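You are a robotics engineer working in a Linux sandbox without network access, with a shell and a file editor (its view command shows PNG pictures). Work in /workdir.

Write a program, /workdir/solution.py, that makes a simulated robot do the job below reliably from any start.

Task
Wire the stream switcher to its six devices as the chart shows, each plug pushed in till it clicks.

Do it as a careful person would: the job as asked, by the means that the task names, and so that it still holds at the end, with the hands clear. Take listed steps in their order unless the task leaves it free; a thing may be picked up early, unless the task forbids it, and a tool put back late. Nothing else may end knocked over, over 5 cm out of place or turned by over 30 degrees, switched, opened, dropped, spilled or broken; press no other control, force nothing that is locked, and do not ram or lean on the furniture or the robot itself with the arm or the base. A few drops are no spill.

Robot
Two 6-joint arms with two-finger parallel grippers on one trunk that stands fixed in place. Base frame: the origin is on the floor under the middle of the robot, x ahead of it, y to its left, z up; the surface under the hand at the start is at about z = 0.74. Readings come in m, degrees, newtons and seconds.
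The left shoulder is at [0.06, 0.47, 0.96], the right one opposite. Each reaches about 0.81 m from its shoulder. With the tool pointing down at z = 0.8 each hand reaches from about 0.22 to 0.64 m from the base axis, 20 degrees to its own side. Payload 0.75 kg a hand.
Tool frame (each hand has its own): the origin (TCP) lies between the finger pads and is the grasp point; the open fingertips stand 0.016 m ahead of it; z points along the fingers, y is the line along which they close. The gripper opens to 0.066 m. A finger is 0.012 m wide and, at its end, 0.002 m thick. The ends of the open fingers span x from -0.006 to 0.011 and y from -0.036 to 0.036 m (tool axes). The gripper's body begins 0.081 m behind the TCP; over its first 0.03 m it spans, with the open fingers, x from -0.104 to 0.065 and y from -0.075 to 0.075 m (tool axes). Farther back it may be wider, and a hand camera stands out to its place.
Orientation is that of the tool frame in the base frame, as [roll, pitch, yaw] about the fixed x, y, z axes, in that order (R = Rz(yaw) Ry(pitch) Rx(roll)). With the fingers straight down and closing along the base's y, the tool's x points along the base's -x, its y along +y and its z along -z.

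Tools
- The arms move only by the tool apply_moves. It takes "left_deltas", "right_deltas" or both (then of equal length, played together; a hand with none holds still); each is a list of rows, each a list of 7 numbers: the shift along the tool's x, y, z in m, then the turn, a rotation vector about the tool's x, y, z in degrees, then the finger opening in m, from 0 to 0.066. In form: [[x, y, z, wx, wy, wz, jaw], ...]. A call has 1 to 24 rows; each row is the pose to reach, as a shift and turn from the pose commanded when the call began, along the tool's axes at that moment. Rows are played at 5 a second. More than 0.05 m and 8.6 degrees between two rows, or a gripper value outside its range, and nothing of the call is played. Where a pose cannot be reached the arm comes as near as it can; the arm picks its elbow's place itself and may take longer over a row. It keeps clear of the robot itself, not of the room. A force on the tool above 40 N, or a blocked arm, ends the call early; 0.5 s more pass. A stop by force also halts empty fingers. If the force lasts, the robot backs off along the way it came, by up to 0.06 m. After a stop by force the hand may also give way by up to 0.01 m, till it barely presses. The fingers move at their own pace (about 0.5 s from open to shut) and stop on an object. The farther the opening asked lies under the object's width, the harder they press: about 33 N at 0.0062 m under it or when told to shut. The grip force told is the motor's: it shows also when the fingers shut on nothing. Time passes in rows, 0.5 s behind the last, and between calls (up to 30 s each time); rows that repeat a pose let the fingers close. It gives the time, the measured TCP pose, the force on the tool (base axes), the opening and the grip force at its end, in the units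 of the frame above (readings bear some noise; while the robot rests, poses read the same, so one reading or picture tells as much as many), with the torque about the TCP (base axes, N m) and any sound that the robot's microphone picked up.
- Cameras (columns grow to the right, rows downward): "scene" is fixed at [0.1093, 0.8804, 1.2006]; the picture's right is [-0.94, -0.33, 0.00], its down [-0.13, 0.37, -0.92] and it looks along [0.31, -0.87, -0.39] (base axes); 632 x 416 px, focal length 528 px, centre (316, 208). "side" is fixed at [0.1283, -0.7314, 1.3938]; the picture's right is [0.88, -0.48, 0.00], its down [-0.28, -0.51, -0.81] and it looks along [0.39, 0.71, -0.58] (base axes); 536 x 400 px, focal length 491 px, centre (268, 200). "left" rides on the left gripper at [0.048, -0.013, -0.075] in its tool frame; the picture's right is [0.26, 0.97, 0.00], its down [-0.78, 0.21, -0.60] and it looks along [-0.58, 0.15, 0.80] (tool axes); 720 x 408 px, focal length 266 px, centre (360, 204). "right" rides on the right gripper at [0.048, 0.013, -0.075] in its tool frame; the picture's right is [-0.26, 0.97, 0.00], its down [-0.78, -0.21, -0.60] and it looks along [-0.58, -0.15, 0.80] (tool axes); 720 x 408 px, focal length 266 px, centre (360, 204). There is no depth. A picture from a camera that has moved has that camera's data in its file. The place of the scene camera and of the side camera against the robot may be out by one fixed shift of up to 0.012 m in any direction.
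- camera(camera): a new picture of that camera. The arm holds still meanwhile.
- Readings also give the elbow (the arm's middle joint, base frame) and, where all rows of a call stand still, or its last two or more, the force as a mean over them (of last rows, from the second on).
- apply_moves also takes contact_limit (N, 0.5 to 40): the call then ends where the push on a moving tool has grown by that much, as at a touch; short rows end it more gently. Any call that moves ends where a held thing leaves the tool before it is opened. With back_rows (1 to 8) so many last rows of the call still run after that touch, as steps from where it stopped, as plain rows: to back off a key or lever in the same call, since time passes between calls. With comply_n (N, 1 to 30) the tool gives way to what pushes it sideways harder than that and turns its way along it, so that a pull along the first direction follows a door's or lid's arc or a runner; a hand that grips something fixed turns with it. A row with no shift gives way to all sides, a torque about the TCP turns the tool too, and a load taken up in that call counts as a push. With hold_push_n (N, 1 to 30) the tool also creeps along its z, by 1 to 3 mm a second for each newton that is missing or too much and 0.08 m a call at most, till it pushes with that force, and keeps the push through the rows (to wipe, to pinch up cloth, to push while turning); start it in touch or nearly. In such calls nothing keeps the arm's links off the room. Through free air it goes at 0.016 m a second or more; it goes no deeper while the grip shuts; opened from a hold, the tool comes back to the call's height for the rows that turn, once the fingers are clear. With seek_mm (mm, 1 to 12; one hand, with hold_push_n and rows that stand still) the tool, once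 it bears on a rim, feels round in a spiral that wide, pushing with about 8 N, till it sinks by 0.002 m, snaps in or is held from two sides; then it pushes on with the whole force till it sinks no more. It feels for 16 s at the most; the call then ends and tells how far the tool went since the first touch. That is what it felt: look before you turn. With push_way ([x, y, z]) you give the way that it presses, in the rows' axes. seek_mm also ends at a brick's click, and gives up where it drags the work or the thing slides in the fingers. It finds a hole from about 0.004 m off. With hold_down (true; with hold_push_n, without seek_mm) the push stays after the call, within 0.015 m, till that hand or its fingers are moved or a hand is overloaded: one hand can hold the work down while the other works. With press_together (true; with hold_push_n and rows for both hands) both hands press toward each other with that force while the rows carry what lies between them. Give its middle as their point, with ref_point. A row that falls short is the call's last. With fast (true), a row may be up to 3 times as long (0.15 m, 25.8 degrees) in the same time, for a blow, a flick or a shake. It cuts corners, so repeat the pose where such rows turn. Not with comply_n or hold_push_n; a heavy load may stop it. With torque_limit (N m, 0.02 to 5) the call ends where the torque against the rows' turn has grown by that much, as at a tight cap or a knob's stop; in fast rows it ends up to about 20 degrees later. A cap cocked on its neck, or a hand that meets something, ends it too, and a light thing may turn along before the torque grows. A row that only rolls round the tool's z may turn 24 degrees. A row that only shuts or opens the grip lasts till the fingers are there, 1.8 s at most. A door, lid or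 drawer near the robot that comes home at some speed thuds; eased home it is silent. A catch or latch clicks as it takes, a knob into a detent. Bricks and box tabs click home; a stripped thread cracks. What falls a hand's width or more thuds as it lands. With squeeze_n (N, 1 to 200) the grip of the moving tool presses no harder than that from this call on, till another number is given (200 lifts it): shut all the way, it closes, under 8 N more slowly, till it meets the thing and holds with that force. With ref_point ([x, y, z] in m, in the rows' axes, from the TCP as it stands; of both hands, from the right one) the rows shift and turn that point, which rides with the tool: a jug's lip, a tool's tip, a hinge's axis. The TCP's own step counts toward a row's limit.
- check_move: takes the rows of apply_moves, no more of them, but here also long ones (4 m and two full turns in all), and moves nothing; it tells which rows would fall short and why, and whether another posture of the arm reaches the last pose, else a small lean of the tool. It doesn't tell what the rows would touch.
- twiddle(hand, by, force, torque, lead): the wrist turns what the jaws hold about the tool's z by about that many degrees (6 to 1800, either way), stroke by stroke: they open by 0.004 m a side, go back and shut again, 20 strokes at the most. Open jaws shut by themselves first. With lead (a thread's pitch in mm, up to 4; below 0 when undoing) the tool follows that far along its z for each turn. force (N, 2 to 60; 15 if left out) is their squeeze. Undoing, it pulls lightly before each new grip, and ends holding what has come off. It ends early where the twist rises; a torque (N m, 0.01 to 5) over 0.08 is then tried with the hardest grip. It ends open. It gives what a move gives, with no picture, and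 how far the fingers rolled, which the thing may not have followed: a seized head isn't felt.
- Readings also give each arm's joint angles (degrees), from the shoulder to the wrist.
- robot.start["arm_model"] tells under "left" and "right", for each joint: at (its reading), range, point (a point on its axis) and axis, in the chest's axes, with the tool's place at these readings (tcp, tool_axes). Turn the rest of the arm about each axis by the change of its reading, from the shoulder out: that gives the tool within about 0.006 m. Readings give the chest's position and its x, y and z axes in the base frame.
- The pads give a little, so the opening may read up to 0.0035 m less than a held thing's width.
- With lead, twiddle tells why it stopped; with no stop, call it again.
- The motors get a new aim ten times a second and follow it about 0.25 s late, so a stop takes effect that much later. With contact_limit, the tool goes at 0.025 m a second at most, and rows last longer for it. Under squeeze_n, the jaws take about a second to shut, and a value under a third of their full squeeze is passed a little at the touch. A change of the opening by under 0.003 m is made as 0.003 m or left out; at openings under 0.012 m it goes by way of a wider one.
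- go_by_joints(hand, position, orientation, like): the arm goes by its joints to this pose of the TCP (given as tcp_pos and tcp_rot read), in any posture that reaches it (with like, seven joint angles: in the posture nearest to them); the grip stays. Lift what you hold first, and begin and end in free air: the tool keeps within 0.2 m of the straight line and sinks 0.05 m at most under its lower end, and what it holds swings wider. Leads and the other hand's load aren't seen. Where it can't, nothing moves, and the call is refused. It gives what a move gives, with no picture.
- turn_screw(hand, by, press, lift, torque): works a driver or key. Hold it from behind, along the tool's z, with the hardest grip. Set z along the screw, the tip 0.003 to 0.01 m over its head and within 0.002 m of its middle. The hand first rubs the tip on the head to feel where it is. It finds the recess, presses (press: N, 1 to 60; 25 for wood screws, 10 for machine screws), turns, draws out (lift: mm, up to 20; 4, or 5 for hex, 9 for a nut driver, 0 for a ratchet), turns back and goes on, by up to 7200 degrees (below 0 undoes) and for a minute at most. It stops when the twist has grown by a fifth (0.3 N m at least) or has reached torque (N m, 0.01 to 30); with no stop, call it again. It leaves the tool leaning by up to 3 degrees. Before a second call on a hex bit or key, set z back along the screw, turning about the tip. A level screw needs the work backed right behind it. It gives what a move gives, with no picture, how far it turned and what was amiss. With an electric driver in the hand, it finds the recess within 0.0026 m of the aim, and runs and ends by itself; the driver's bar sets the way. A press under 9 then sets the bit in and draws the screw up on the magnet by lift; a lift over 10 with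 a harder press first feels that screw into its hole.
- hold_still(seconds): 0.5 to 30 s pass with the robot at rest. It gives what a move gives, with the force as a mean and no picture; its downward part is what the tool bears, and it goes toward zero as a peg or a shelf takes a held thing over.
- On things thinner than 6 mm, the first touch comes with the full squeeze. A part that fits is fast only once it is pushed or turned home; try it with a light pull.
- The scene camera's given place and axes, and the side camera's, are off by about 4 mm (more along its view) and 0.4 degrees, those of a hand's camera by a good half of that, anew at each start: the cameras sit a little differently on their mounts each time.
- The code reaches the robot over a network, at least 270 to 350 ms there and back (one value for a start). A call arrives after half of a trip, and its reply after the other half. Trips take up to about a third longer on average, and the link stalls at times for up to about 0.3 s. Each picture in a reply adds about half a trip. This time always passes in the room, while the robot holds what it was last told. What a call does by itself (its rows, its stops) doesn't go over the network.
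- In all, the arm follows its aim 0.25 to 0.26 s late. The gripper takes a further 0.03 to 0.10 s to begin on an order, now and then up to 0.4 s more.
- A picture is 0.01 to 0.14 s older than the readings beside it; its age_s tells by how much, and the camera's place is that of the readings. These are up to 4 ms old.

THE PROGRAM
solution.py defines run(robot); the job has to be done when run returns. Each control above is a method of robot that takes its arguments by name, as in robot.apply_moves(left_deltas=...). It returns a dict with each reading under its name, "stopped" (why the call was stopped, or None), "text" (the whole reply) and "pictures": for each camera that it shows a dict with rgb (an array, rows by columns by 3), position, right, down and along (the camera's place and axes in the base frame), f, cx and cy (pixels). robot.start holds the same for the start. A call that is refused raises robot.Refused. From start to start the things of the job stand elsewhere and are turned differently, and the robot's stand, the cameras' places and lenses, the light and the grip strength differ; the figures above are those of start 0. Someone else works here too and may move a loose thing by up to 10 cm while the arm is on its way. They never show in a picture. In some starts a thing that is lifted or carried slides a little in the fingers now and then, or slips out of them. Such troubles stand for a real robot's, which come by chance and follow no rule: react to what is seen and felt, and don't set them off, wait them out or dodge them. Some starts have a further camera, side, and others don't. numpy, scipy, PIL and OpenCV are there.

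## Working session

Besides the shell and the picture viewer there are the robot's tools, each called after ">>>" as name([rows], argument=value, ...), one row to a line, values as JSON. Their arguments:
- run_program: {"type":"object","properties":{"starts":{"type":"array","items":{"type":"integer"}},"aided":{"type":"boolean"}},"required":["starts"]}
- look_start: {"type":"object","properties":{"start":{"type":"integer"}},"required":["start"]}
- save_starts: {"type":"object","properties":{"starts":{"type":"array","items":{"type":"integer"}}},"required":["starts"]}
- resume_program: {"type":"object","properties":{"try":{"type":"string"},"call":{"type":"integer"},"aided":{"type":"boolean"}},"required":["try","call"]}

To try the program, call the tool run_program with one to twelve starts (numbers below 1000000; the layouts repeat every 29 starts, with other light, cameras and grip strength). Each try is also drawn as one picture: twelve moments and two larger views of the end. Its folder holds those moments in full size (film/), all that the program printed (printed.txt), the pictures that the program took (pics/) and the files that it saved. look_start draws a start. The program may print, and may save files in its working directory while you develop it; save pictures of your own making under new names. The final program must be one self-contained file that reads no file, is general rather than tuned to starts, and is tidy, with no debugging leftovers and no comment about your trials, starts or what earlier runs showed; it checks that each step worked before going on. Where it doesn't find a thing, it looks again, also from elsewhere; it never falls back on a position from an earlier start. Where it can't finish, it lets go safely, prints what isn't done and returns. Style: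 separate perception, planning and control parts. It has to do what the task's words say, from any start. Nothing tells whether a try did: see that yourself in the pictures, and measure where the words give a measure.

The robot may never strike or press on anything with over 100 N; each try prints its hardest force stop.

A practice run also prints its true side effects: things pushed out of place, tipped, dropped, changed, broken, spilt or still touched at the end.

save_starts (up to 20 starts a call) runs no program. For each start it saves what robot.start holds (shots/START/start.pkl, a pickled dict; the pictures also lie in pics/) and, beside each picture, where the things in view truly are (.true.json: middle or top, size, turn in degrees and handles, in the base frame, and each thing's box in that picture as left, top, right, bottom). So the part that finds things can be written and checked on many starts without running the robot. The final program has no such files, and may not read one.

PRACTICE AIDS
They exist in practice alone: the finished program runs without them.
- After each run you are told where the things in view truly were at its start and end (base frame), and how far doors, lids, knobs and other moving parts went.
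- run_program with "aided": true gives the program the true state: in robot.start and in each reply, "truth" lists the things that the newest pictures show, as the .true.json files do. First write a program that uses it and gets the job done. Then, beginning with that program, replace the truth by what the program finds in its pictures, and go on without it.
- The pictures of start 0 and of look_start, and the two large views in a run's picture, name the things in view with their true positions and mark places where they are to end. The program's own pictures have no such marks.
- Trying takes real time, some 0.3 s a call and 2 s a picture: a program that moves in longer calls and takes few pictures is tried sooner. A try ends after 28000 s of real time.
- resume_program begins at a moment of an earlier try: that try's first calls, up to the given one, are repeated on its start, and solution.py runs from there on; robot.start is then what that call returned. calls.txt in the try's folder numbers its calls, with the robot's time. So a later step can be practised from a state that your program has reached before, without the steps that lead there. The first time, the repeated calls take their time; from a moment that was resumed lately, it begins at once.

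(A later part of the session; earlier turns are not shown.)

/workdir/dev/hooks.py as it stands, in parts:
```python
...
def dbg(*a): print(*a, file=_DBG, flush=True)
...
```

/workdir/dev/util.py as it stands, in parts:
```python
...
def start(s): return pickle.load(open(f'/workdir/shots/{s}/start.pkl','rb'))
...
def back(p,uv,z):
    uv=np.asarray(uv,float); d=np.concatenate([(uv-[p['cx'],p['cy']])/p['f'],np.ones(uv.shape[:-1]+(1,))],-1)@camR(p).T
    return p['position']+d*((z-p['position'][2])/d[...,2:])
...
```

>>> run_program(starts=[58,66,70,72,73,81,83,110,112,77,55,56])

```text
start 58: the program ran to its end; ended at 1347 s after 917 calls; force stops 2, the hardest at 47 N; side effects: none; picture: runs/022_start58/film.png
truly, at the start (base frame, m): yellow lead middle [0.346, 0.283, 0.744]; yellow plug middle [0.47, 0.308, 0.746], turned -94.0 degrees; yellow plug middle [0.465, 0.238, 0.746], turned -94.0 degrees; red lead middle [0.343, -0.02, 0.743]; red plug middle [0.464, 0.012, 0.746], turned -92.0 degrees; red plug middle [0.462, -0.058, 0.746], turned -92.0 degrees; purple lead middle [0.334, 0.357, 0.744]; purple plug middle [0.452, 0.421, 0.747], turned -76.0 degrees; purple plug middle [0.469, 0.353, 0.747], turned -77.0 degrees; white lead middle [0.319, 0.136, 0.743]; white plug middle [0.437, 0.177, 0.746], turned -87.0 degrees; white plug middle [0.441, 0.107, 0.746], turned -87.0 degrees; blue lead middle [0.36, -0.312, 0.743]; blue plug middle [0.485, -0.29, 0.746], turned -96.0 degrees; blue plug middle [0.477, -0.36, 0.746], turned -96.0 degrees; green lead middle [0.388, -0.141, 0.743]
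truly, at the end (base frame, m): yellow lead middle [0.444, 0.293, 0.75]; yellow plug middle [0.549, 0.436, 0.763], turned -89.0 degrees; yellow plug middle [0.534, 0.146, 0.764], turned -92.0 degrees; red lead middle [0.427, 0.217, 0.752]; red plug middle [0.542, 0.329, 0.763], turned -89.0 degrees; red plug middle [0.532, 0.104, 0.764], turned -92.0 degrees; purple lead middle [0.425, 0.152, 0.751]; purple plug middle [0.558, 0.234, 0.764], turned -90.0 degrees; purple plug middle [0.543, 0.061, 0.764], turned -90.0 degrees; white lead middle [0.425, -0.077, 0.75]; white plug middle [0.532, 0.019, 0.764], turned -89.0 degrees; white plug middle [0.547, -0.165, 0.764], turned -90.0 degrees; blue lead middle [0.435, -0.155, 0.752]; blue plug middle [0.535, -0.023, 0.764], turned -89.0 degrees; blue plug middle [0.549, -0.275, 0.764], turned -91.0 degrees; green lead middle [0.448, -0.222, 0.752]

start 66: the program ran to its end; ended at 1202 s after 842 calls; force stops 0; side effects: none; picture: runs/022_start66/film.png
truly, at the start (base frame, m): yellow lead middle [0.354, 0.261, 0.744]; yellow plug middle [0.475, 0.296, 0.746], turned -89.0 degrees; yellow plug middle [0.476, 0.227, 0.747], turned -90.0 degrees; red lead middle [0.364, 0.023, 0.743]; red plug middle [0.487, 0.008, 0.746], turned -113.0 degrees; red plug middle [0.46, -0.056, 0.746], turned -113.0 degrees; purple lead middle [0.312, 0.445, 0.743]; purple plug middle [0.446, 0.434, 0.747], turned -110.0 degrees; purple plug middle [0.423, 0.368, 0.747], turned -110.0 degrees; white lead middle [0.357, 0.192, 0.744]; white plug middle [0.478, 0.167, 0.746], turned -118.0 degrees; white plug middle [0.446, 0.105, 0.746], turned -118.0 degrees; blue lead middle [0.351, -0.242, 0.743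]; blue plug middle [0.482, -0.253, 0.746], turned -122.0 degrees; blue plug middle [0.445, -0.313, 0.746], turned -122.0 degrees; green lead middle [0.258, -0.162, 0.742]
truly, at the end (base frame, m): yellow lead middle [0.445, 0.293, 0.75]; yellow plug middle [0.549, 0.437, 0.764], turned -90.0 degrees; yellow plug middle [0.534, 0.145, 0.764], turned -91.0 degrees; red lead middle [0.428, 0.213, 0.752]; red plug middle [0.542, 0.329, 0.763], turned -89.0 degrees; red plug middle [0.532, 0.103, 0.764], turned -91.0 degrees; purple lead middle [0.425, 0.151, 0.751]; purple plug middle [0.558, 0.232, 0.764], turned -90.0 degrees; purple plug middle [0.543, 0.061, 0.764], turned -90.0 degrees; white lead middle [0.426, -0.071, 0.75]; white plug middle [0.532, 0.019, 0.764], turned -89.0 degrees; white plug middle [0.547, -0.165, 0.764], turned -91.0 degrees; blue lead middle [0.436, -0.16, 0.752]; blue plug middle [0.535, -0.023, 0.764], turned -89.0 degrees; blue plug middle [0.549, -0.275, 0.764], turned -91.0 degrees; green lead middle [0.444, -0.215, 0.752]

start 70: the program ran to its end; ended at 1303 s after 894 calls; force stops 1, the hardest at 40 N; side effects: none; picture: runs/022_start70/film.png
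truly, at the start (base frame, m): yellow lead middle [0.312, 0.308, 0.743]; yellow plug middle [0.443, 0.302, 0.746], turned -101.0 degrees; yellow plug middle [0.412, 0.243, 0.746], turned -110.0 degrees; red lead middle [0.3, -0.027, 0.744]; red plug middle [0.421, 0.029, 0.746], turned -78.0 degrees; red plug middle [0.414, -0.045, 0.746], turned -77.0 degrees; purple lead middle [0.3, 0.453, 0.743]; purple plug middle [0.445, 0.432, 0.747], turned -105.0 degrees; purple plug middle [0.397, 0.383, 0.747], turned -106.0 degrees; white lead middle [0.369, 0.168, 0.743]; white plug middle [0.493, 0.158, 0.746], turned -111.0 degrees; white plug middle [0.468, 0.093, 0.746], turned -111.0 degrees; blue lead middle [0.357, -0.284, 0.743]; blue plug middle [0.48, -0.313, 0.746], turned -119.0 degrees; blue plug middle [0.446, -0.374, 0.746], turned -119.0 degrees; green lead middle [0.33, -0.112, 0.744]
truly, at the end (base frame, m): yellow lead middle [0.445, 0.294, 0.751]; yellow plug middle [0.549, 0.44, 0.764], turned -88.0 degrees; yellow plug middle [0.534, 0.146, 0.764], turned -91.0 degrees; red lead middle [0.446, 0.183, 0.757]; red plug middle [0.332, 0.187, 0.746], turned 47.0 degrees; red plug middle [0.541, 0.328, 0.764], turned -85.0 degrees; purple lead middle [0.425, 0.151, 0.749]; purple plug middle [0.558, 0.232, 0.764], turned -90.0 degrees; purple plug middle [0.543, 0.061, 0.764], turned -90.0 degrees; white lead middle [0.456, -0.021, 0.758]; white plug middle [0.532, 0.02, 0.764], turned -92.0 degrees; white plug middle [0.547, -0.164, 0.764], turned -92.0 degrees; blue lead middle [0.442, -0.168, 0.753]; blue plug middle [0.535, -0.023, 0.764], turned -90.0 degrees; blue plug middle [0.55, -0.275, 0.764], turned -89.0 degrees; green lead middle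 [0.445, -0.215, 0.751]
Not done: the red lead is not clicked into the switcher.

start 72: the program ran to its end; ended at 1386 s after 925 calls; force stops 0; side effects: none; picture: runs/022_start72/film.png
truly, at the start (base frame, m): yellow lead middle [0.385, 0.126, 0.743]; yellow plug middle [0.503, 0.172, 0.746], turned -85.0 degrees; yellow plug middle [0.509, 0.103, 0.746], turned -85.0 degrees; red lead middle [0.313, -0.054, 0.744]; red plug middle [0.428, -0.083, 0.746], turned -119.0 degrees; red plug middle [0.405, -0.143, 0.746], turned -121.0 degrees; purple lead middle [0.36, 0.342, 0.743]; purple plug middle [0.494, 0.351, 0.747], turned -101.0 degrees; purple plug middle [0.48, 0.283, 0.747], turned -101.0 degrees; white lead middle [0.33, 0.027, 0.744]; white plug middle [0.458, 0.052, 0.746], turned -92.0 degrees; white plug middle [0.44, -0.018, 0.746], turned -93.0 degrees; blue lead middle [0.266, -0.384, 0.742]; blue plug middle [0.393, -0.376, 0.746], turned -102.0 degrees; blue plug middle [0.378, -0.444, 0.746], turned -102.0 degrees; green lead middle [0.306, -0.282, 0.743]
truly, at the end (base frame, m): yellow lead middle [0.445, 0.191, 0.75]; yellow plug middle [0.549, 0.335, 0.764], turned -90.0 degrees; yellow plug middle [0.534, 0.044, 0.764], turned -91.0 degrees; red lead middle [0.43, 0.107, 0.752]; red plug middle [0.542, 0.23, 0.763], turned -89.0 degrees; red plug middle [0.532, 0.002, 0.764], turned -92.0 degrees; purple lead middle [0.424, 0.049, 0.751]; purple plug middle [0.557, 0.13, 0.764], turned -90.0 degrees; purple plug middle [0.543, -0.041, 0.764], turned -90.0 degrees; white lead middle [0.424, -0.172, 0.749]; white plug middle [0.532, -0.084, 0.763], turned -89.0 degrees; white plug middle [0.546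, -0.263, 0.763], turned -94.0 degrees; blue lead middle [0.434, -0.253, 0.752]; blue plug middle [0.535, -0.125, 0.764], turned -90.0 degrees; blue plug middle [0.55, -0.374, 0.764], turned -91.0 degrees; green lead middle [0.442, -0.317, 0.752]

start 73: the program ran to its end; ended at 1251 s after 839 calls; force stops 0; side effects: none; picture: runs/022_start73/film.png
truly, at the start (base frame, m): yellow lead middle [0.332, 0.247, 0.743]; yellow plug middle [0.454, 0.278, 0.746], turned -92.0 degrees; yellow plug middle [0.452, 0.208, 0.746], turned -92.0 degrees; red lead middle [0.318, -0.056, 0.744]; red plug middle [0.42, 0.026, 0.746], turned -61.0 degrees; red plug middle [0.438, -0.051, 0.747], turned -67.0 degrees; purple lead middle [0.359, 0.398, 0.743]; purple plug middle [0.494, 0.402, 0.747], turned -103.0 degrees; purple plug middle [0.477, 0.334, 0.747], turned -103.0 degrees; white lead middle [0.328, 0.1, 0.743]; white plug middle [0.442, 0.151, 0.746], turned -82.0 degrees; white plug middle [0.452, 0.082, 0.746], turned -82.0 degrees; blue lead middle [0.309, -0.258, 0.743]; blue plug middle [0.43, -0.286, 0.746], turned -117.0 degrees; blue plug middle [0.404, -0.344, 0.746], turned -119.0 degrees; green lead middle [0.331, -0.127, 0.744]
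truly, at the end (base frame, m): yellow lead middle [0.441, 0.297, 0.75]; yellow plug middle [0.549, 0.435, 0.764], turned -90.0 degrees; yellow plug middle [0.534, 0.158, 0.764], turned -91.0 degrees; red lead middle [0.425, 0.222, 0.752]; red plug middle [0.541, 0.329, 0.764], turned -88.0 degrees; red plug middle [0.532, 0.116, 0.764], turned -91.0 degrees; purple lead middle [0.423, 0.158, 0.751]; purple plug middle [0.558, 0.23, 0.764], turned -90.0 degrees; purple plug middle [0.543, 0.074, 0.764], turned -90.0 degrees; white lead middle [0.426, -0.067, 0.749]; white plug middle [0.532, 0.031, 0.764], turned -90.0 degrees; white plug middle [0.547, -0.165, 0.763], turned -91.0 degrees; blue lead middle [0.436, -0.146, 0.752]; blue plug middle [0.535, -0.011, 0.764], turned -89.0 degrees; blue plug middle [0.549, -0.274, 0.764], turned -91.0 degrees; green lead middle [0.449, -0.211, 0.753]

start 81: the program ran to its end; ended at 1581 s after 1066 calls; force stops 0; side effects: none; picture: runs/022_start81/film.png
truly, at the start (base frame, m): yellow lead middle [0.276, 0.179, 0.743]; yellow plug middle [0.359, 0.274, 0.746], turned -57.0 degrees; yellow plug middle [0.398, 0.216, 0.746], turned -57.0 degrees; red lead middle [0.268, -0.069, 0.744]; red plug middle [0.372, 0.001, 0.746], turned -72.0 degrees; red plug middle [0.391, -0.061, 0.746], turned -71.0 degrees; purple lead middle [0.301, 0.5, 0.743]; purple plug middle [0.428, 0.456, 0.747], turned -124.0 degrees; purple plug middle [0.389, 0.398, 0.747], turned -124.0 degrees; white lead middle [0.255, 0.102, 0.745]; white plug middle [0.372, 0.143, 0.747], turned -89.0 degrees; white plug middle [0.377, 0.072, 0.746], turned -86.0 degrees; blue lead middle [0.285, -0.339, 0.743];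 blue plug middle [0.385, -0.26, 0.746], turned -68.0 degrees; blue plug middle [0.411, -0.325, 0.746], turned -68.0 degrees; green lead middle [0.294, -0.145, 0.744]
truly, at the end (base frame, m): yellow lead middle [0.39, 0.276, 0.75]; yellow plug middle [0.499, 0.435, 0.764], turned -89.0 degrees; yellow plug middle [0.444, 0.117, 0.764], turned -80.0 degrees; red lead middle [0.369, 0.201, 0.754]; red plug middle [0.492, 0.329, 0.764], turned -89.0 degrees; red plug middle [0.449, 0.076, 0.765], turned -81.0 degrees; purple lead middle [0.385, 0.04, 0.759]; purple plug middle [0.493, 0.186, 0.764], turned -62.0 degrees; purple plug middle [0.467, 0.036, 0.764], turned -79.0 degrees; white lead middle [0.365, -0.096, 0.751]; white plug middle [0.465, -0.007, 0.764], turned -79.0 degrees; white plug middle [0.497, -0.165, 0.764], turned -91.0 degrees; blue lead middle [0.399, -0.171, 0.766]; blue plug middle [0.5, -0.274, 0.764], turned -91.0 degrees; blue plug middle [0.475, -0.048, 0.764], turned -79.0 degrees; green lead middle [0.391, -0.233, 0.759]

start 83: the program ran to its end; ended at 1478 s after 1010 calls; force stops 0; side effects: none; picture: runs/022_start83/film.png
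truly, at the start (base frame, m): yellow lead middle [0.317, 0.286, 0.744]; yellow plug middle [0.415, 0.365, 0.746], turned -65.0 degrees; yellow plug middle [0.444, 0.302, 0.747], turned -70.0 degrees; red lead middle [0.3, 0.095, 0.743]; red plug middle [0.419, 0.132, 0.746], turned -89.0 degrees; red plug middle [0.42, 0.062, 0.746], turned -89.0 degrees; purple lead middle [0.322, 0.503, 0.743]; purple plug middle [0.455, 0.516, 0.747], turned -99.0 degrees; purple plug middle [0.444, 0.447, 0.747], turned -99.0 degrees; white lead middle [0.334, 0.223, 0.744]; white plug middle [0.451, 0.252, 0.746], turned -90.0 degrees; white plug middle [0.455, 0.183, 0.746], turned -93.0 degrees; blue lead middle [0.31, -0.155, 0.743]; blue plug middle [0.437, -0.145, 0.746], turned -101.0 degrees; blue plug middle [0.423, -0.213, 0.746], turned -101.0 degrees; green lead middle [0.307, -0.049, 0.743]
truly, at the end (base frame, m): yellow lead middle [0.443, 0.393, 0.75]; yellow plug middle [0.549, 0.535, 0.764], turned -89.0 degrees; yellow plug middle [0.534, 0.248, 0.764], turned -92.0 degrees; red lead middle [0.434, 0.293, 0.754]; red plug middle [0.541, 0.428, 0.763], turned -84.0 degrees; red plug middle [0.532, 0.204, 0.764], turned -89.0 degrees; purple lead middle [0.425, 0.252, 0.749]; purple plug middle [0.558, 0.33, 0.764], turned -90.0 degrees; purple plug middle [0.543, 0.163, 0.764], turned -90.0 degrees; white lead middle [0.447, 0.102, 0.773]; white plug middle [0.532, 0.122, 0.763], turned -91.0 degrees; white plug middle [0.537, -0.033, 0.765], turned -119.0 degrees; blue lead middle [0.435, -0.052, 0.75]; blue plug middle [0.535, 0.079, 0.764], turned -90.0 degrees; blue plug middle [0.549, -0.174, 0.764], turned -91.0 degrees; green lead middle [0.438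, -0.087, 0.752]

start 110: the program ran to its end; ended at 1268 s after 904 calls; force stops 0; side effects: none; picture: runs/022_start110/film.png
truly, at the start (base frame, m): yellow lead middle [0.276, 0.179, 0.743]; yellow plug middle [0.359, 0.274, 0.746], turned -57.0 degrees; yellow plug middle [0.398, 0.216, 0.746], turned -57.0 degrees; red lead middle [0.268, -0.069, 0.744]; red plug middle [0.372, 0.001, 0.746], turned -72.0 degrees; red plug middle [0.391, -0.061, 0.746], turned -71.0 degrees; purple lead middle [0.301, 0.5, 0.743]; purple plug middle [0.428, 0.456, 0.747], turned -124.0 degrees; purple plug middle [0.389, 0.398, 0.747], turned -124.0 degrees; white lead middle [0.255, 0.102, 0.745]; white plug middle [0.372, 0.143, 0.747], turned -89.0 degrees; white plug middle [0.377, 0.072, 0.746], turned -86.0 degrees; blue lead middle [0.285, -0.339, 0.743]; blue plug middle [0.385, -0.26, 0.746], turned -68.0 degrees; blue plug middle [0.411, -0.325, 0.746], turned -68.0 degrees; green lead middle [0.294, -0.145, 0.744]
truly, at the end (base frame, m): yellow lead middle [0.393, 0.295, 0.75]; yellow plug middle [0.499, 0.436, 0.764], turned -90.0 degrees; yellow plug middle [0.484, 0.15, 0.764], turned -91.0 degrees; red lead middle [0.377, 0.216, 0.752]; red plug middle [0.492, 0.329, 0.763], turned -89.0 degrees; red plug middle [0.482, 0.108, 0.764], turned -91.0 degrees; purple lead middle [0.374, 0.155, 0.751]; purple plug middle [0.507, 0.233, 0.764], turned -91.0 degrees; purple plug middle [0.493, 0.065, 0.764], turned -90.0 degrees; white lead middle [0.372, -0.072, 0.752]; white plug middle [0.482, 0.023, 0.764], turned -90.0 degrees; white plug middle [0.492, -0.169, 0.764], turned -95.0 degrees; blue lead middle [0.4,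 -0.158, 0.761]; blue plug middle [0.5, -0.275, 0.764], turned -91.0 degrees; blue plug middle [0.485, -0.019, 0.764], turned -89.0 degrees; green lead middle [0.398, -0.213, 0.752]

start 112: the program ran to its end; ended at 2109 s after 1355 calls; force stops 2, the hardest at 42 N; side effects: none; picture: runs/022_start112/film.png
truly, at the start (base frame, m): yellow lead middle [0.317, 0.286, 0.744]; yellow plug middle [0.415, 0.365, 0.746], turned -65.0 degrees; yellow plug middle [0.444, 0.302, 0.747], turned -70.0 degrees; red lead middle [0.3, 0.095, 0.743]; red plug middle [0.419, 0.132, 0.746], turned -89.0 degrees; red plug middle [0.42, 0.062, 0.746], turned -89.0 degrees; purple lead middle [0.322, 0.503, 0.743]; purple plug middle [0.455, 0.516, 0.747], turned -99.0 degrees; purple plug middle [0.444, 0.447, 0.747], turned -99.0 degrees; white lead middle [0.334, 0.223, 0.744]; white plug middle [0.451, 0.252, 0.746], turned -90.0 degrees; white plug middle [0.455, 0.183, 0.746], turned -93.0 degrees; blue lead middle [0.31, -0.155, 0.743]; blue plug middle [0.437, -0.145, 0.746], turned -101.0 degrees; blue plug middle [0.423, -0.213, 0.746], turned -101.0 degrees; green lead middle [0.307, -0.049, 0.743]
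truly, at the end (base frame, m): yellow lead middle [0.445, 0.38, 0.753]; yellow plug middle [0.549, 0.535, 0.764], turned -90.0 degrees; yellow plug middle [0.515, 0.22, 0.764], turned -88.0 degrees; red lead middle [0.426, 0.304, 0.75]; red plug middle [0.542, 0.43, 0.764], turned -89.0 degrees; red plug middle [0.517, 0.178, 0.764], turned -87.0 degrees; purple lead middle [0.442, -0.039, 0.757]; purple plug middle [0.528, 0.136, 0.764], turned -85.0 degrees; purple plug middle [0.529, -0.196, 0.748], turned -74.0 degrees; white lead middle [0.419, 0.014, 0.75]; white plug middle [0.524, 0.093, 0.763], turned -85.0 degrees; white plug middle [0.546, -0.068, 0.764], turned -93.0 degrees; blue lead middle [0.428, -0.069, 0.752]; blue plug middle [0.53, 0.051, 0.764], turned -85.0 degrees; blue plug middle [0.55, -0.174, 0.764], turned -91.0 degrees; green lead middle [0.384, 0.023, 0.749]
Not done: the purple lead is not clicked into the mic.
Not done: the green lead is not clicked into the power.

start 77: the program ran to its end; ended at 1153 s after 784 calls; force stops 0; side effects: none; picture: runs/022_start77/film.png
truly, at the start (base frame, m): yellow lead middle [0.326, 0.274, 0.743]; yellow plug middle [0.452, 0.266, 0.746], turned -110.0 degrees; yellow plug middle [0.428, 0.2, 0.746], turned -110.0 degrees; red lead middle [0.34, -0.095, 0.743]; red plug middle [0.425, -0.005, 0.746], turned -58.0 degrees; red plug middle [0.461, -0.065, 0.746], turned -61.0 degrees; purple lead middle [0.371, 0.43, 0.743]; purple plug middle [0.503, 0.403, 0.747], turned -116.0 degrees; purple plug middle [0.472, 0.341, 0.747], turned -116.0 degrees; white lead middle [0.349, 0.022, 0.743]; white plug middle [0.429, 0.117, 0.746], turned -56.0 degrees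; white plug middle [0.469, 0.059, 0.746], turned -57.0 degrees; blue lead middle [0.254, -0.246, 0.742]; blue plug middle [0.381, -0.244, 0.747], turned -104.0 degrees; blue plug middle [0.361, -0.313, 0.746], turned -106.0 degrees; green lead middle [0.37, -0.22, 0.743]
truly, at the end (base frame, m): yellow lead middle [0.445, 0.295, 0.75]; yellow plug middle [0.548, 0.442, 0.764], turned -89.0 degrees; yellow plug middle [0.534, 0.146, 0.764], turned -91.0 degrees; red lead middle [0.429, 0.213, 0.752]; red plug middle [0.542, 0.33, 0.764], turned -89.0 degrees; red plug middle [0.532, 0.103, 0.764], turned -91.0 degrees; purple lead middle [0.423, 0.15, 0.751]; purple plug middle [0.556, 0.228, 0.764], turned -90.0 degrees; purple plug middle [0.543, 0.061, 0.764], turned -90.0 degrees; white lead middle [0.425, -0.077, 0.751]; white plug middle [0.532, 0.018, 0.764], turned -88.0 degrees; white plug middle [0.547, -0.164, 0.764], turned -92.0 degrees; blue lead middle [0.434, -0.154, 0.752]; blue plug middle [0.535, -0.023, 0.764], turned -89.0 degrees; blue plug middle [0.549, -0.274, 0.764], turned -91.0 degrees; green lead middle [0.463, -0.238, 0.755]

start 55: the program ran to its end; ended at 1336 s after 935 calls; force stops 1, the hardest at 40 N; side effects: none; picture: runs/022_start55/film.png
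truly, at the start (base frame, m): yellow lead middle [0.322, 0.181, 0.743]; yellow plug middle [0.447, 0.197, 0.746], turned -99.0 degrees; yellow plug middle [0.436, 0.128, 0.746], turned -99.0 degrees; red lead middle [0.328, -0.165, 0.743]; red plug middle [0.44, -0.11, 0.746], turned -80.0 degrees; red plug middle [0.452, -0.18, 0.746], turned -80.0 degrees; purple lead middle [0.347, 0.377, 0.743]; purple plug middle [0.48, 0.357, 0.747], turned -113.0 degrees; purple plug middle [0.452, 0.293, 0.747], turned -113.0 degrees; white lead middle [0.352, 0.036, 0.743]; white plug middle [0.469, 0.079, 0.746], turned -86.0 degrees; white plug middle [0.474, 0.009, 0.746], turned -86.0 degrees; blue lead middle [0.285, -0.389, 0.743]; blue plug middle [0.412, -0.385, 0.746], turned -104.0 degrees; blue plug middle [0.395, -0.453, 0.746], turned -104.0 degrees; green lead middle [0.357, -0.317, 0.743]
truly, at the end (base frame, m): yellow lead middle [0.443, 0.192, 0.75]; yellow plug middle [0.549, 0.334, 0.764], turned -89.0 degrees; yellow plug middle [0.534, 0.046, 0.764], turned -92.0 degrees; red lead middle [0.43, 0.109, 0.752]; red plug middle [0.542, 0.23, 0.764], turned -90.0 degrees; red plug middle [0.532, 0.004, 0.764], turned -91.0 degrees; purple lead middle [0.423, 0.052, 0.751]; purple plug middle [0.555, 0.13, 0.764], turned -92.0 degrees; purple plug middle [0.543, -0.039, 0.764], turned -90.0 degrees; white lead middle [0.425, -0.17, 0.75]; white plug middle [0.532, -0.081, 0.764], turned -90.0 degrees; white plug middle [0.547, -0.263, 0.764], turned -95.0 degrees; blue lead middle [0.435, -0.254, 0.752]; blue plug middle [0.535, -0.123, 0.764], turned -89.0 degrees; blue plug middle [0.55, -0.377, 0.764], turned -91.0 degrees; green lead middle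 [0.447, -0.316, 0.753]

start 56: the program ran to its end; ended at 1238 s after 820 calls; force stops 0; side effects: none; picture: runs/022_start56/film.png
truly, at the start (base frame, m): yellow lead middle [0.337, 0.223, 0.744]; yellow plug middle [0.436, 0.301, 0.746], turned -66.0 degrees; yellow plug middle [0.464, 0.238, 0.746], turned -69.0 degrees; red lead middle [0.304, 0.003, 0.743]; red plug middle [0.427, 0.024, 0.746], turned -96.0 degrees; red plug middle [0.419, -0.046, 0.746], turned -96.0 degrees; purple lead middle [0.309, 0.331, 0.743]; purple plug middle [0.406, 0.425, 0.747], turned -61.0 degrees; purple plug middle [0.44, 0.363, 0.747], turned -61.0 degrees; white lead middle [0.346, 0.122, 0.743]; white plug middle [0.47, 0.139, 0.746], turned -99.0 degrees; white plug middle [0.459, 0.069, 0.746], turned -99.0 degrees; blue lead middle [0.262, -0.341, 0.742]; blue plug middle [0.352, -0.251, 0.746], turned -61.0 degrees; blue plug middle [0.386, -0.312, 0.746], turned -61.0 degrees; green lead middle [0.381, -0.236, 0.743]
truly, at the end (base frame, m): yellow lead middle [0.446, 0.294, 0.752]; yellow plug middle [0.549, 0.44, 0.764], turned -90.0 degrees; yellow plug middle [0.534, 0.145, 0.764], turned -91.0 degrees; red lead middle [0.427, 0.216, 0.752]; red plug middle [0.541, 0.329, 0.764], turned -89.0 degrees; red plug middle [0.532, 0.103, 0.764], turned -90.0 degrees; purple lead middle [0.424, 0.147, 0.75]; purple plug middle [0.558, 0.227, 0.764], turned -90.0 degrees; purple plug middle [0.542, 0.061, 0.764], turned -90.0 degrees; white lead middle [0.425, -0.072, 0.75]; white plug middle [0.532, 0.019, 0.764], turned -90.0 degrees; white plug middle [0.547, -0.163, 0.764], turned -94.0 degrees; blue lead middle [0.435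, -0.155, 0.752]; blue plug middle [0.535, -0.023, 0.764], turned -89.0 degrees; blue plug middle [0.55, -0.275, 0.764], turned -91.0 degrees; green lead middle [0.448, -0.223, 0.752]
```

```bash
cd /workdir && cat > dev/ev.sh <<'E'
#!/bin/bash
# ev.sh run start... : one-line story of each try
run=$1; shift
for k in "$@"; do r=/workdir/runs/${run}_start$k; echo "--- $k"; grep -E '^== |^!!|pop|STOP' $r/dbg.txt | sed -E 's/ z7[0-9]+ s[0-9.]+//; s/lean[0-9]+ back[0-9]+ gap[0-9]+ pull//; s/^  #([0-9]+).*pop.*/POP\1/; s/^  #([0-9]+).*STOP.*/STOP\1/; s/== #//; s/!! #/!/' | cut -c1-90 | tr '\n' ';'; echo; done
E
chmod +x dev/ev.sh; dev/ev.sh 022 70 81 83 112 58 110 66 72 73
```

```text
--- 70
!72 hooks [('green', 'red')];72 spot g(465,-156,-30) r 0 g(509,-16,0);92 spot r(433,-40,9) r 0 r(509,-77,0);112 spot g(509,-15,3) r 0 g(494,-33,0);131 spot r(510,-73,4) r 0 r(509,5,0);!151 unhooked g(496,-33,-1) g(432,-199,-39) r(497,5,21) r(438,37,19);153 switcher g(496,-33,-1) r 0 ;195 power g(433,-199,-36) r 0 ;244 spot r(438,38,23) r 0 r(525,-25,0);!263 no aside r(472,-2,44);263 spot r(529,-27,3) r 0 r(480,-63,0);286 spot r(480,-2,38) r 0 r(525,-22,0);309 spot w(484,88,-19) l 0 w(430,-70,0);335 monitor w(437,-73,-16) r 0 ;385 switcher w(439,94,57) l 0 ;431 switcher p(402,384,-16) l 0 ;!471 the robot has let off the push;STOP481;!481 stopped in row 3 (left hand): the force on the tool passed its limit at 40 N (the rea;!483 left in [16.9 -0.7 -0.8][ 0.1  0.6 -0. ];489 switcher p(536,64,0) l 0 ;524 mic p(424,380,72) l 0 ;577 switcher y(426,240,-18) l 0 ;619 router y(464,313,35) l 0 ;672 spot r(534,-5,26) r 0 r(450,43,0);694 camera r(466,53,18) l 0 ;!756 search red True;!756 no route r(318,200,138) 0;!758 no route r(319,200,137) 0;!760 no route r(320,200,138) 0;763 switcher b(492,-319,-29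) r 0 ;802 speaker b(475,-406,-79) r 0 ;!843 no route r(319,200,138) 0;!845 no route r(319,200,138) 0;!847 no route r(320,200,138) 0;!849 no route r(319,199,138) 0;!851 no route r(320,200,138) 0;!853 no route r(320,200,138) 0;!855 no route r(320,200,138) 0;
--- 81
!72 hooks [('green', 'red')];72 spot g(431,-127,-5) r 0 g(473,-38,0);92 spot r(410,-59,18) r 0 r(462,-110,0);112 spot g(474,-36,9) r 0 g(444,-66,0);131 spot r(461,-106,5) r 0 r(442,-29,0);!149 unhooked g(445,-65,0) g(433,-198,-19) r(441,-29,14) r(394,4,10);!149 no aside r(394,4,10);149 spot r(441,-29,14) r 0 r(476,-96,0);173 spot r(401,16,26) l 0 r(458,-31,0);197 monitor w(397,70,4) r 0 ;249 switcher w(380,108,70) l 0 ;!310 search purple True;310 spot y(414,222,33) l 0 y(446,173,0);331 switcher p(399,392,-36) l 0 ;385 mic p(400,364,61) l 0 ;434 switcher y(444,179,13) l 0 ;474 router y(377,283,38) l 0 ;531 camera r(459,-31,1) l 0 ;569 switcher r(385,-37,-72) l 0 ;611 spot b(424,-324,20) r 0 b(397,-121,0);631 speaker b(394,-263,-40) r 0 ;672 switcher b(387,-127,75) r 0 ;!750 search green False;750 switcher g(431,-199,-22) r 0 ;!796 search green True;796 drag g(402,-33,10) l 0 g(310,-58,7);817 drag g(372,-14,15) l 0 g(305,53,-23);POP825;859 monitor w(505,-166,-16) r 0 ;!910 search white True;910 switcher w(443,129,53) l 35 ;962 power g(402,45,28) r 0 ;
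--- 83
!74 hooks [('yellow', 'white')];74 spot y(456,305,20) l 0 y(505,214,0);92 spot w(471,257,1) l 0 w(493,296,0);112 spot y(503,211,-3) l 0 y(490,251,0);131 spot w(495,295,2) l 0 w(509,212,0);!149 unhooked y(429,378,29) y(493,252,5) w(476,183,3) w(511,211,-4);152 spot b(444,-212,-12) r 0 b(498,-203,0);170 switcher g(454,-32,-10) l 0 ;219 power g(444,-108,-30) r 0 ;303 spot w(475,183,3) l 0 w(416,-15,0);326 spot w(471,186,24) l 0 w(502,126,0);346 switcher p(450,452,-8) l 0 ;401 mic p(430,453,66) l 0 ;454 switcher y(493,252,5) l 0 ;494 router y(429,379,34) l 0 ;536 camera r(440,139,3) l 0 ;578 switcher r(408,81,-80) l 0 ;622 switcher w(516,111,-46) l 0 ;663 spot w(417,22,-66) l 0 w(416,-16,0);682 monitor w(397,-16,-53) r 0 ;730 speaker b(499,-200,-1) r 0 ;771 spot b(482,-120,8) r 0 b(431,29,0);791 switcher b(444,37,54) l 38 ;!806 the fingers do not hold the plug by its sides;!809 out of reach;!810 out of reach;!811 out of reach;813 switcher b(442,74,81) l 0 ;896 monitor w(559,-36,-28) r 0 ;!910 something is in the fingers' way;913 monitor w(559,-35,-28) r 0 ;!927 something is in the fingers' way;930 monitor w(559,-35,-28) r 0 ;!947 something is in the fingers' way;950 monitor w(560,-35,-28) r 0 ;!968 something is in the fingers' way;
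--- 112
!82 hooks [('yellow', 'white')];82 spot y(456,307,25) l 0 y(506,214,0);100 spot w(472,259,1) l 0 w(493,298,0);121 spot y(506,213,-3) l 0 y(490,253,0);139 spot w(494,297,2) l 0 w(509,223,0);!157 unhooked y(429,379,32) y(492,260,9) w(476,188,-3) w(510,221,-4);159 spot r(441,138,2) l 0 r(505,77,0);179 spot g(455,-31,-11) l 0 g(511,-11,0);200 spot w(476,188,-3) l 0 w(472,-47,0);223 monitor w(478,-55,-25) r 0 ;280 switcher w(484,195,52) l 0 ;325 spot y(429,378,32) l 0 y(492,352,0);346 spot y(494,256,-0) l 0 y(504,262,0);364 camera r(496,75,-13) l 0 ;405 switcher r(468,79,-72) l 0 ;!451 no aside y(491,351,7);451 power g(511,-14,-4) l 0 ;STOP491;!491 stopped in row 5 (left hand): the force on the tool passed its limit at 42 N (the rea;!493 left in [18.5  1.3  0.5][-0.6  0.1  0.6];505 power g(542,336,30) l 0 ;!513 the fingers do not hold the plug by its sides;525 power g(543,336,30) l 0 ;!533 the fingers do not hold the plug by its sides;545 power g(542,336,30) l 0 ;!552 the fingers do not hold the plug by its sides;564 power g(542,337,30) l 0 ;!571 the fingers do not hold the plug by its sides;587 drag g(510,308,35) l 0 g(442,290,7);600 switcher g(493,302,23) l 0 ;643 speaker b(447,-211,-11) r 0 ;689 spot b(500,-107,11) r 0 b(431,37,0);709 switcher b(416,50,63) l 0 ;STOP751;!751 stopped in row 3 (left hand): the force on the tool passed its limit at 40 N (the rea;770 spot p(449,453,-8) l 0 p(412,-75,-20);797 switcher p(365,347,86) l 0 ;851 mic p(402,-73,-55) r 0 ;STOP923;!923 stopped in row 5 (right hand): the held thing left the tool; the commanded pose is no;!924 the fingers do not hold the plug by its sides;929 mic p(566,-259,-15) r 0 ;!931 the plug is not where it was seen;935 mic p(566,-261,-16) r 0 ;!939 the plug is not where it was seen;943 drag p(511,-242,-48) r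 0 p(446,-129,-30);!954 something is in the fingers' way;958 mic p(555,-257,-18) r 0 ;!960 the plug is not where it was seen;964 mic p(555,-257,-19) r 0 ;!966 the plug is not where it was seen;970 drag p(507,-240,-32) r 0 p(459,-158,-30);!981 something is in the fingers' way;985 mic p(541,-213,-3) r 0 ;!1008 something holds the plug off its socket;1018 switcher y(498,260,10) l 0 ;1088 router y(476,348,18) l 0 ;1127 mic p(476,-213,-23) r 0 ;!1148 something holds the plug off its socket;1157 mic p(451,-229,-22) r 0 ;!1178 something holds the plug off its socket;1187 mic p(470,-216,-8) r 0 ;!1210 something holds the plug off its socket;1219 mic p(488,-202,2) r 0 ;!1244 something holds the plug off its socket;1253 mic p(473,-212,-6) r 0 ;!1274 something holds the plug off its socket;1282 mic p(479,-224,-11) r 0 ;STOP1349;!1349 stopped in row 5 (right hand): the held thing left the tool; the commanded pose is n;!1350 the fingers do not hold the plug by its sides;
--- 58
!74 hooks [('purple', 'yellow')];74 spot p(491,368,15) l 0 p(513,286,0);!76 the plug is not where it was seen;82 spot p(487,347,12) l 0 p(499,265,0);100 spot y(495,299,-5) l 0 y(527,339,0);120 spot p(500,265,-3) l 0 p(510,295,0);138 spot y(530,340,2) l 0 y(531,258,0);!156 unhooked p(473,417,17) p(512,296,1) y(533,255,-8) y(490,228,-7);161 spot r(485,3,-2) r 0 r(527,-34,0);182 spot g(520,-195,-5) r 0 g(522,-210,0);203 spot w(463,100,2) l 0 w(412,-38,0);230 monitor w(419,-45,-20) r 0 ;281 switcher w(433,118,68) l 0 ;322 spot y(489,228,-7) l 0 y(513,170,0);342 switcher p(510,296,0) l 0 ;395 mic p(450,366,69) l 0 ;452 switcher y(514,169,-6) l 0 ;495 router y(532,256,2) l 0 ;547 camera r(521,-37,-10) l 0 ;593 switcher r(462,-37,-82) l 0 ;643 switcher b(495,-301,-8) r 0 ;686 speaker b(467,-331,-66) r 0 ;STOP741;!741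 stopped in row 10 (right hand): the force on the tool passed its limit at 40 N (the r;STOP757;!757 stopped in row 10 (right hand): the force on the tool passed its limit at 47 N (the r;!760 left in [19.4 -0.7  0.3][ 0.1  1.5 -1. ];766 speaker b(555,-285,-2) r 0 ;793 switcher g(526,-123,-4) r 0 ;835 power g(524,-210,-7) r 0 ;
--- 110
!73 hooks [('green', 'red')];73 spot g(431,-128,-6) r 0 g(473,-38,0);94 spot r(409,-59,18) r 0 r(461,-110,0);115 spot g(469,-34,11) r 0 g(459,-65,0);135 spot r(464,-109,0) r 0 r(458,-28,0);!153 unhooked g(460,-64,1) g(433,-198,-17) r(453,-24,20) r(391,4,20);!153 no aside r(391,4,20);153 spot r(453,-24,20) r 0 r(446,-96,0);178 spot r(392,4,20) l 0 r(458,-30,0);199 monitor w(397,70,4) r 0 ;245 switcher w(381,113,69) l 0 ;293 spot y(414,222,33) l 0 y(446,174,0);311 switcher p(400,393,-35) l 0 ;364 mic p(397,362,61) l 0 ;411 switcher y(446,177,12) l 0 ;447 router y(377,282,38) l 0 ;503 camera r(460,-31,0) l 0 ;545 switcher r(432,-27,-66) l 0 ;590 spot b(424,-323,21) r 0 b(395,-121,0);610 speaker b(393,-261,-39) r 0 ;653 switcher b(386,-126,75) r 0 ;!703 search green True;703 drag g(394,-37,16) r 0 g(302,-62,7);716 switcher g(406,-46,10) r 8 ;758 power g(432,-199,-21) r 0 ;823 switcher w(499,18,13) l 0 ;
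--- 66
!70 hooks [('yellow', 'white')];70 spot y(497,218,-1) l 0 y(515,123,0);89 spot w(506,158,-27) l 0 w(520,210,0);110 spot y(514,120,-11) l 0 y(515,166,0);131 spot w(521,208,-4) l 0 w(519,129,0);!150 unhooked y(516,167,2) y(502,297,19) w(519,127,-15) w(471,95,-15);160 spot r(512,-2,-23) l 0 r(518,-27,0);189 spot g(397,-112,7) r 0 g(518,-120,0);!210 search white True;210 spot w(471,94,-16) l 0 w(418,-124,-20);231 monitor w(420,-127,-35) r 0 ;278 switcher w(481,103,58) l 0 ;329 switcher p(440,363,-20) l 0 ;379 mic p(443,368,71) l 0 ;437 switcher y(517,165,1) l 0 ;480 router y(503,297,20) l 0 ;523 camera r(519,-33,-15) l 0 ;564 switcher r(473,-37,-76) l 0 ;609 spot g(419,-211,-38) r 0 g(516,-212,0);!620 something is in the fingers' way;624 spot g(414,-222,-42) r 0 g(516,-216,0);642 speaker b(463,-324,-33) r 0 ;681 switcher b(497,-264,-30) r 0 ;723 switcher g(520,-132,-18) r 0 ;763 power g(516,-220,-14) r 0 ;
--- 72
!75 hooks [('white', 'red')];75 spot w(456,-22,-3) r 0 w(498,-113,0);97 spot r(443,-95,-30) r 0 r(495,-38,0);118 spot w(500,-119,-13) r 0 w(497,-82,0);139 spot r(497,-40,-7) r 0 r(498,-119,0);!157 unhooked w(500,-83,-3) w(477,52,17) r(490,-131,-28) r(419,-156,-27);157 spot r(490,-131,-28) r 0 r(499,-134,0);175 spot r(492,-138,-27) r 0 r(499,-134,0);193 spot r(421,-157,-21) r 0 r(500,-183,0);211 spot g(442,-265,-9) r 0 g(521,-301,0);232 monitor w(501,-83,-1) r 0 ;274 switcher w(459,10,60) r 0 ;318 spot y(522,101,5) l 0 y(491,76,0);337 spot p(487,279,-12) l 0 p(415,-13,0);355 switcher p(416,-17,-29) r 0 ;!403 the robot has let off the push;419 mic p(408,233,61) l 0 ;470 switcher y(530,78,14) l 0 ;517 router y(517,172,18) l 0 ;559 spot r(501,-138,-14) r 0 r(429,64,0);582 camera r(427,84,61) l 9 ;626 switcher r(471,-145,-78) r 0 ;671 spot g(454,-352,-15) r 0 g(491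,-320,0);689 speaker b(388,-450,-13) r 0 ;728 drag b(417,-337,10) r 0 b(326,-361,7);741 switcher b(431,-316,29) r 0 ;782 drag g(468,-287,-19) r 0 g(401,-269,-7);796 switcher g(449,-275,-10) r 0 ;835 power g(492,-315,-14) r 0 ;
--- 73
!73 hooks [('red', 'green')];73 spot r(450,-43,23) r 0 r(528,-179,0);94 spot g(468,-158,-26) r 0 g(483,-100,0);113 spot r(525,-181,-11) r 0 r(483,-144,0);131 spot g(483,-101,-7) r 0 g(513,-181,0);!149 unhooked r(432,38,44) r(486,-144,0) g(512,-183,-12) g(441,-226,-18);152 spot r(432,38,44) r 0 r(484,-23,0);176 spot r(487,-145,-5) r 0 r(484,-109,0);197 monitor w(466,86,9) r 0 ;244 switcher w(436,108,66) l 0 ;298 spot y(463,209,-2) l 0 y(503,182,0);316 switcher p(480,334,-13) l 0 ;!354 the robot has let off the push;367 mic p(476,373,58) l 0 ;418 switcher y(505,182,1) l 0 ;464 router y(468,285,18) l 0 ;501 camera r(486,-21,7) l 0 ;544 switcher r(460,-16,-73) l 0 ;601 spot g(442,-229,-23) r 0 g(521,-222,0);620 switcher b(438,-292,-28) r 0 ;662 speaker b(402,-319,-76) r 0 ;702 switcher g(497,-179,-26) r 0 ;745 power g(515,-212,-14) r 0 ;
```

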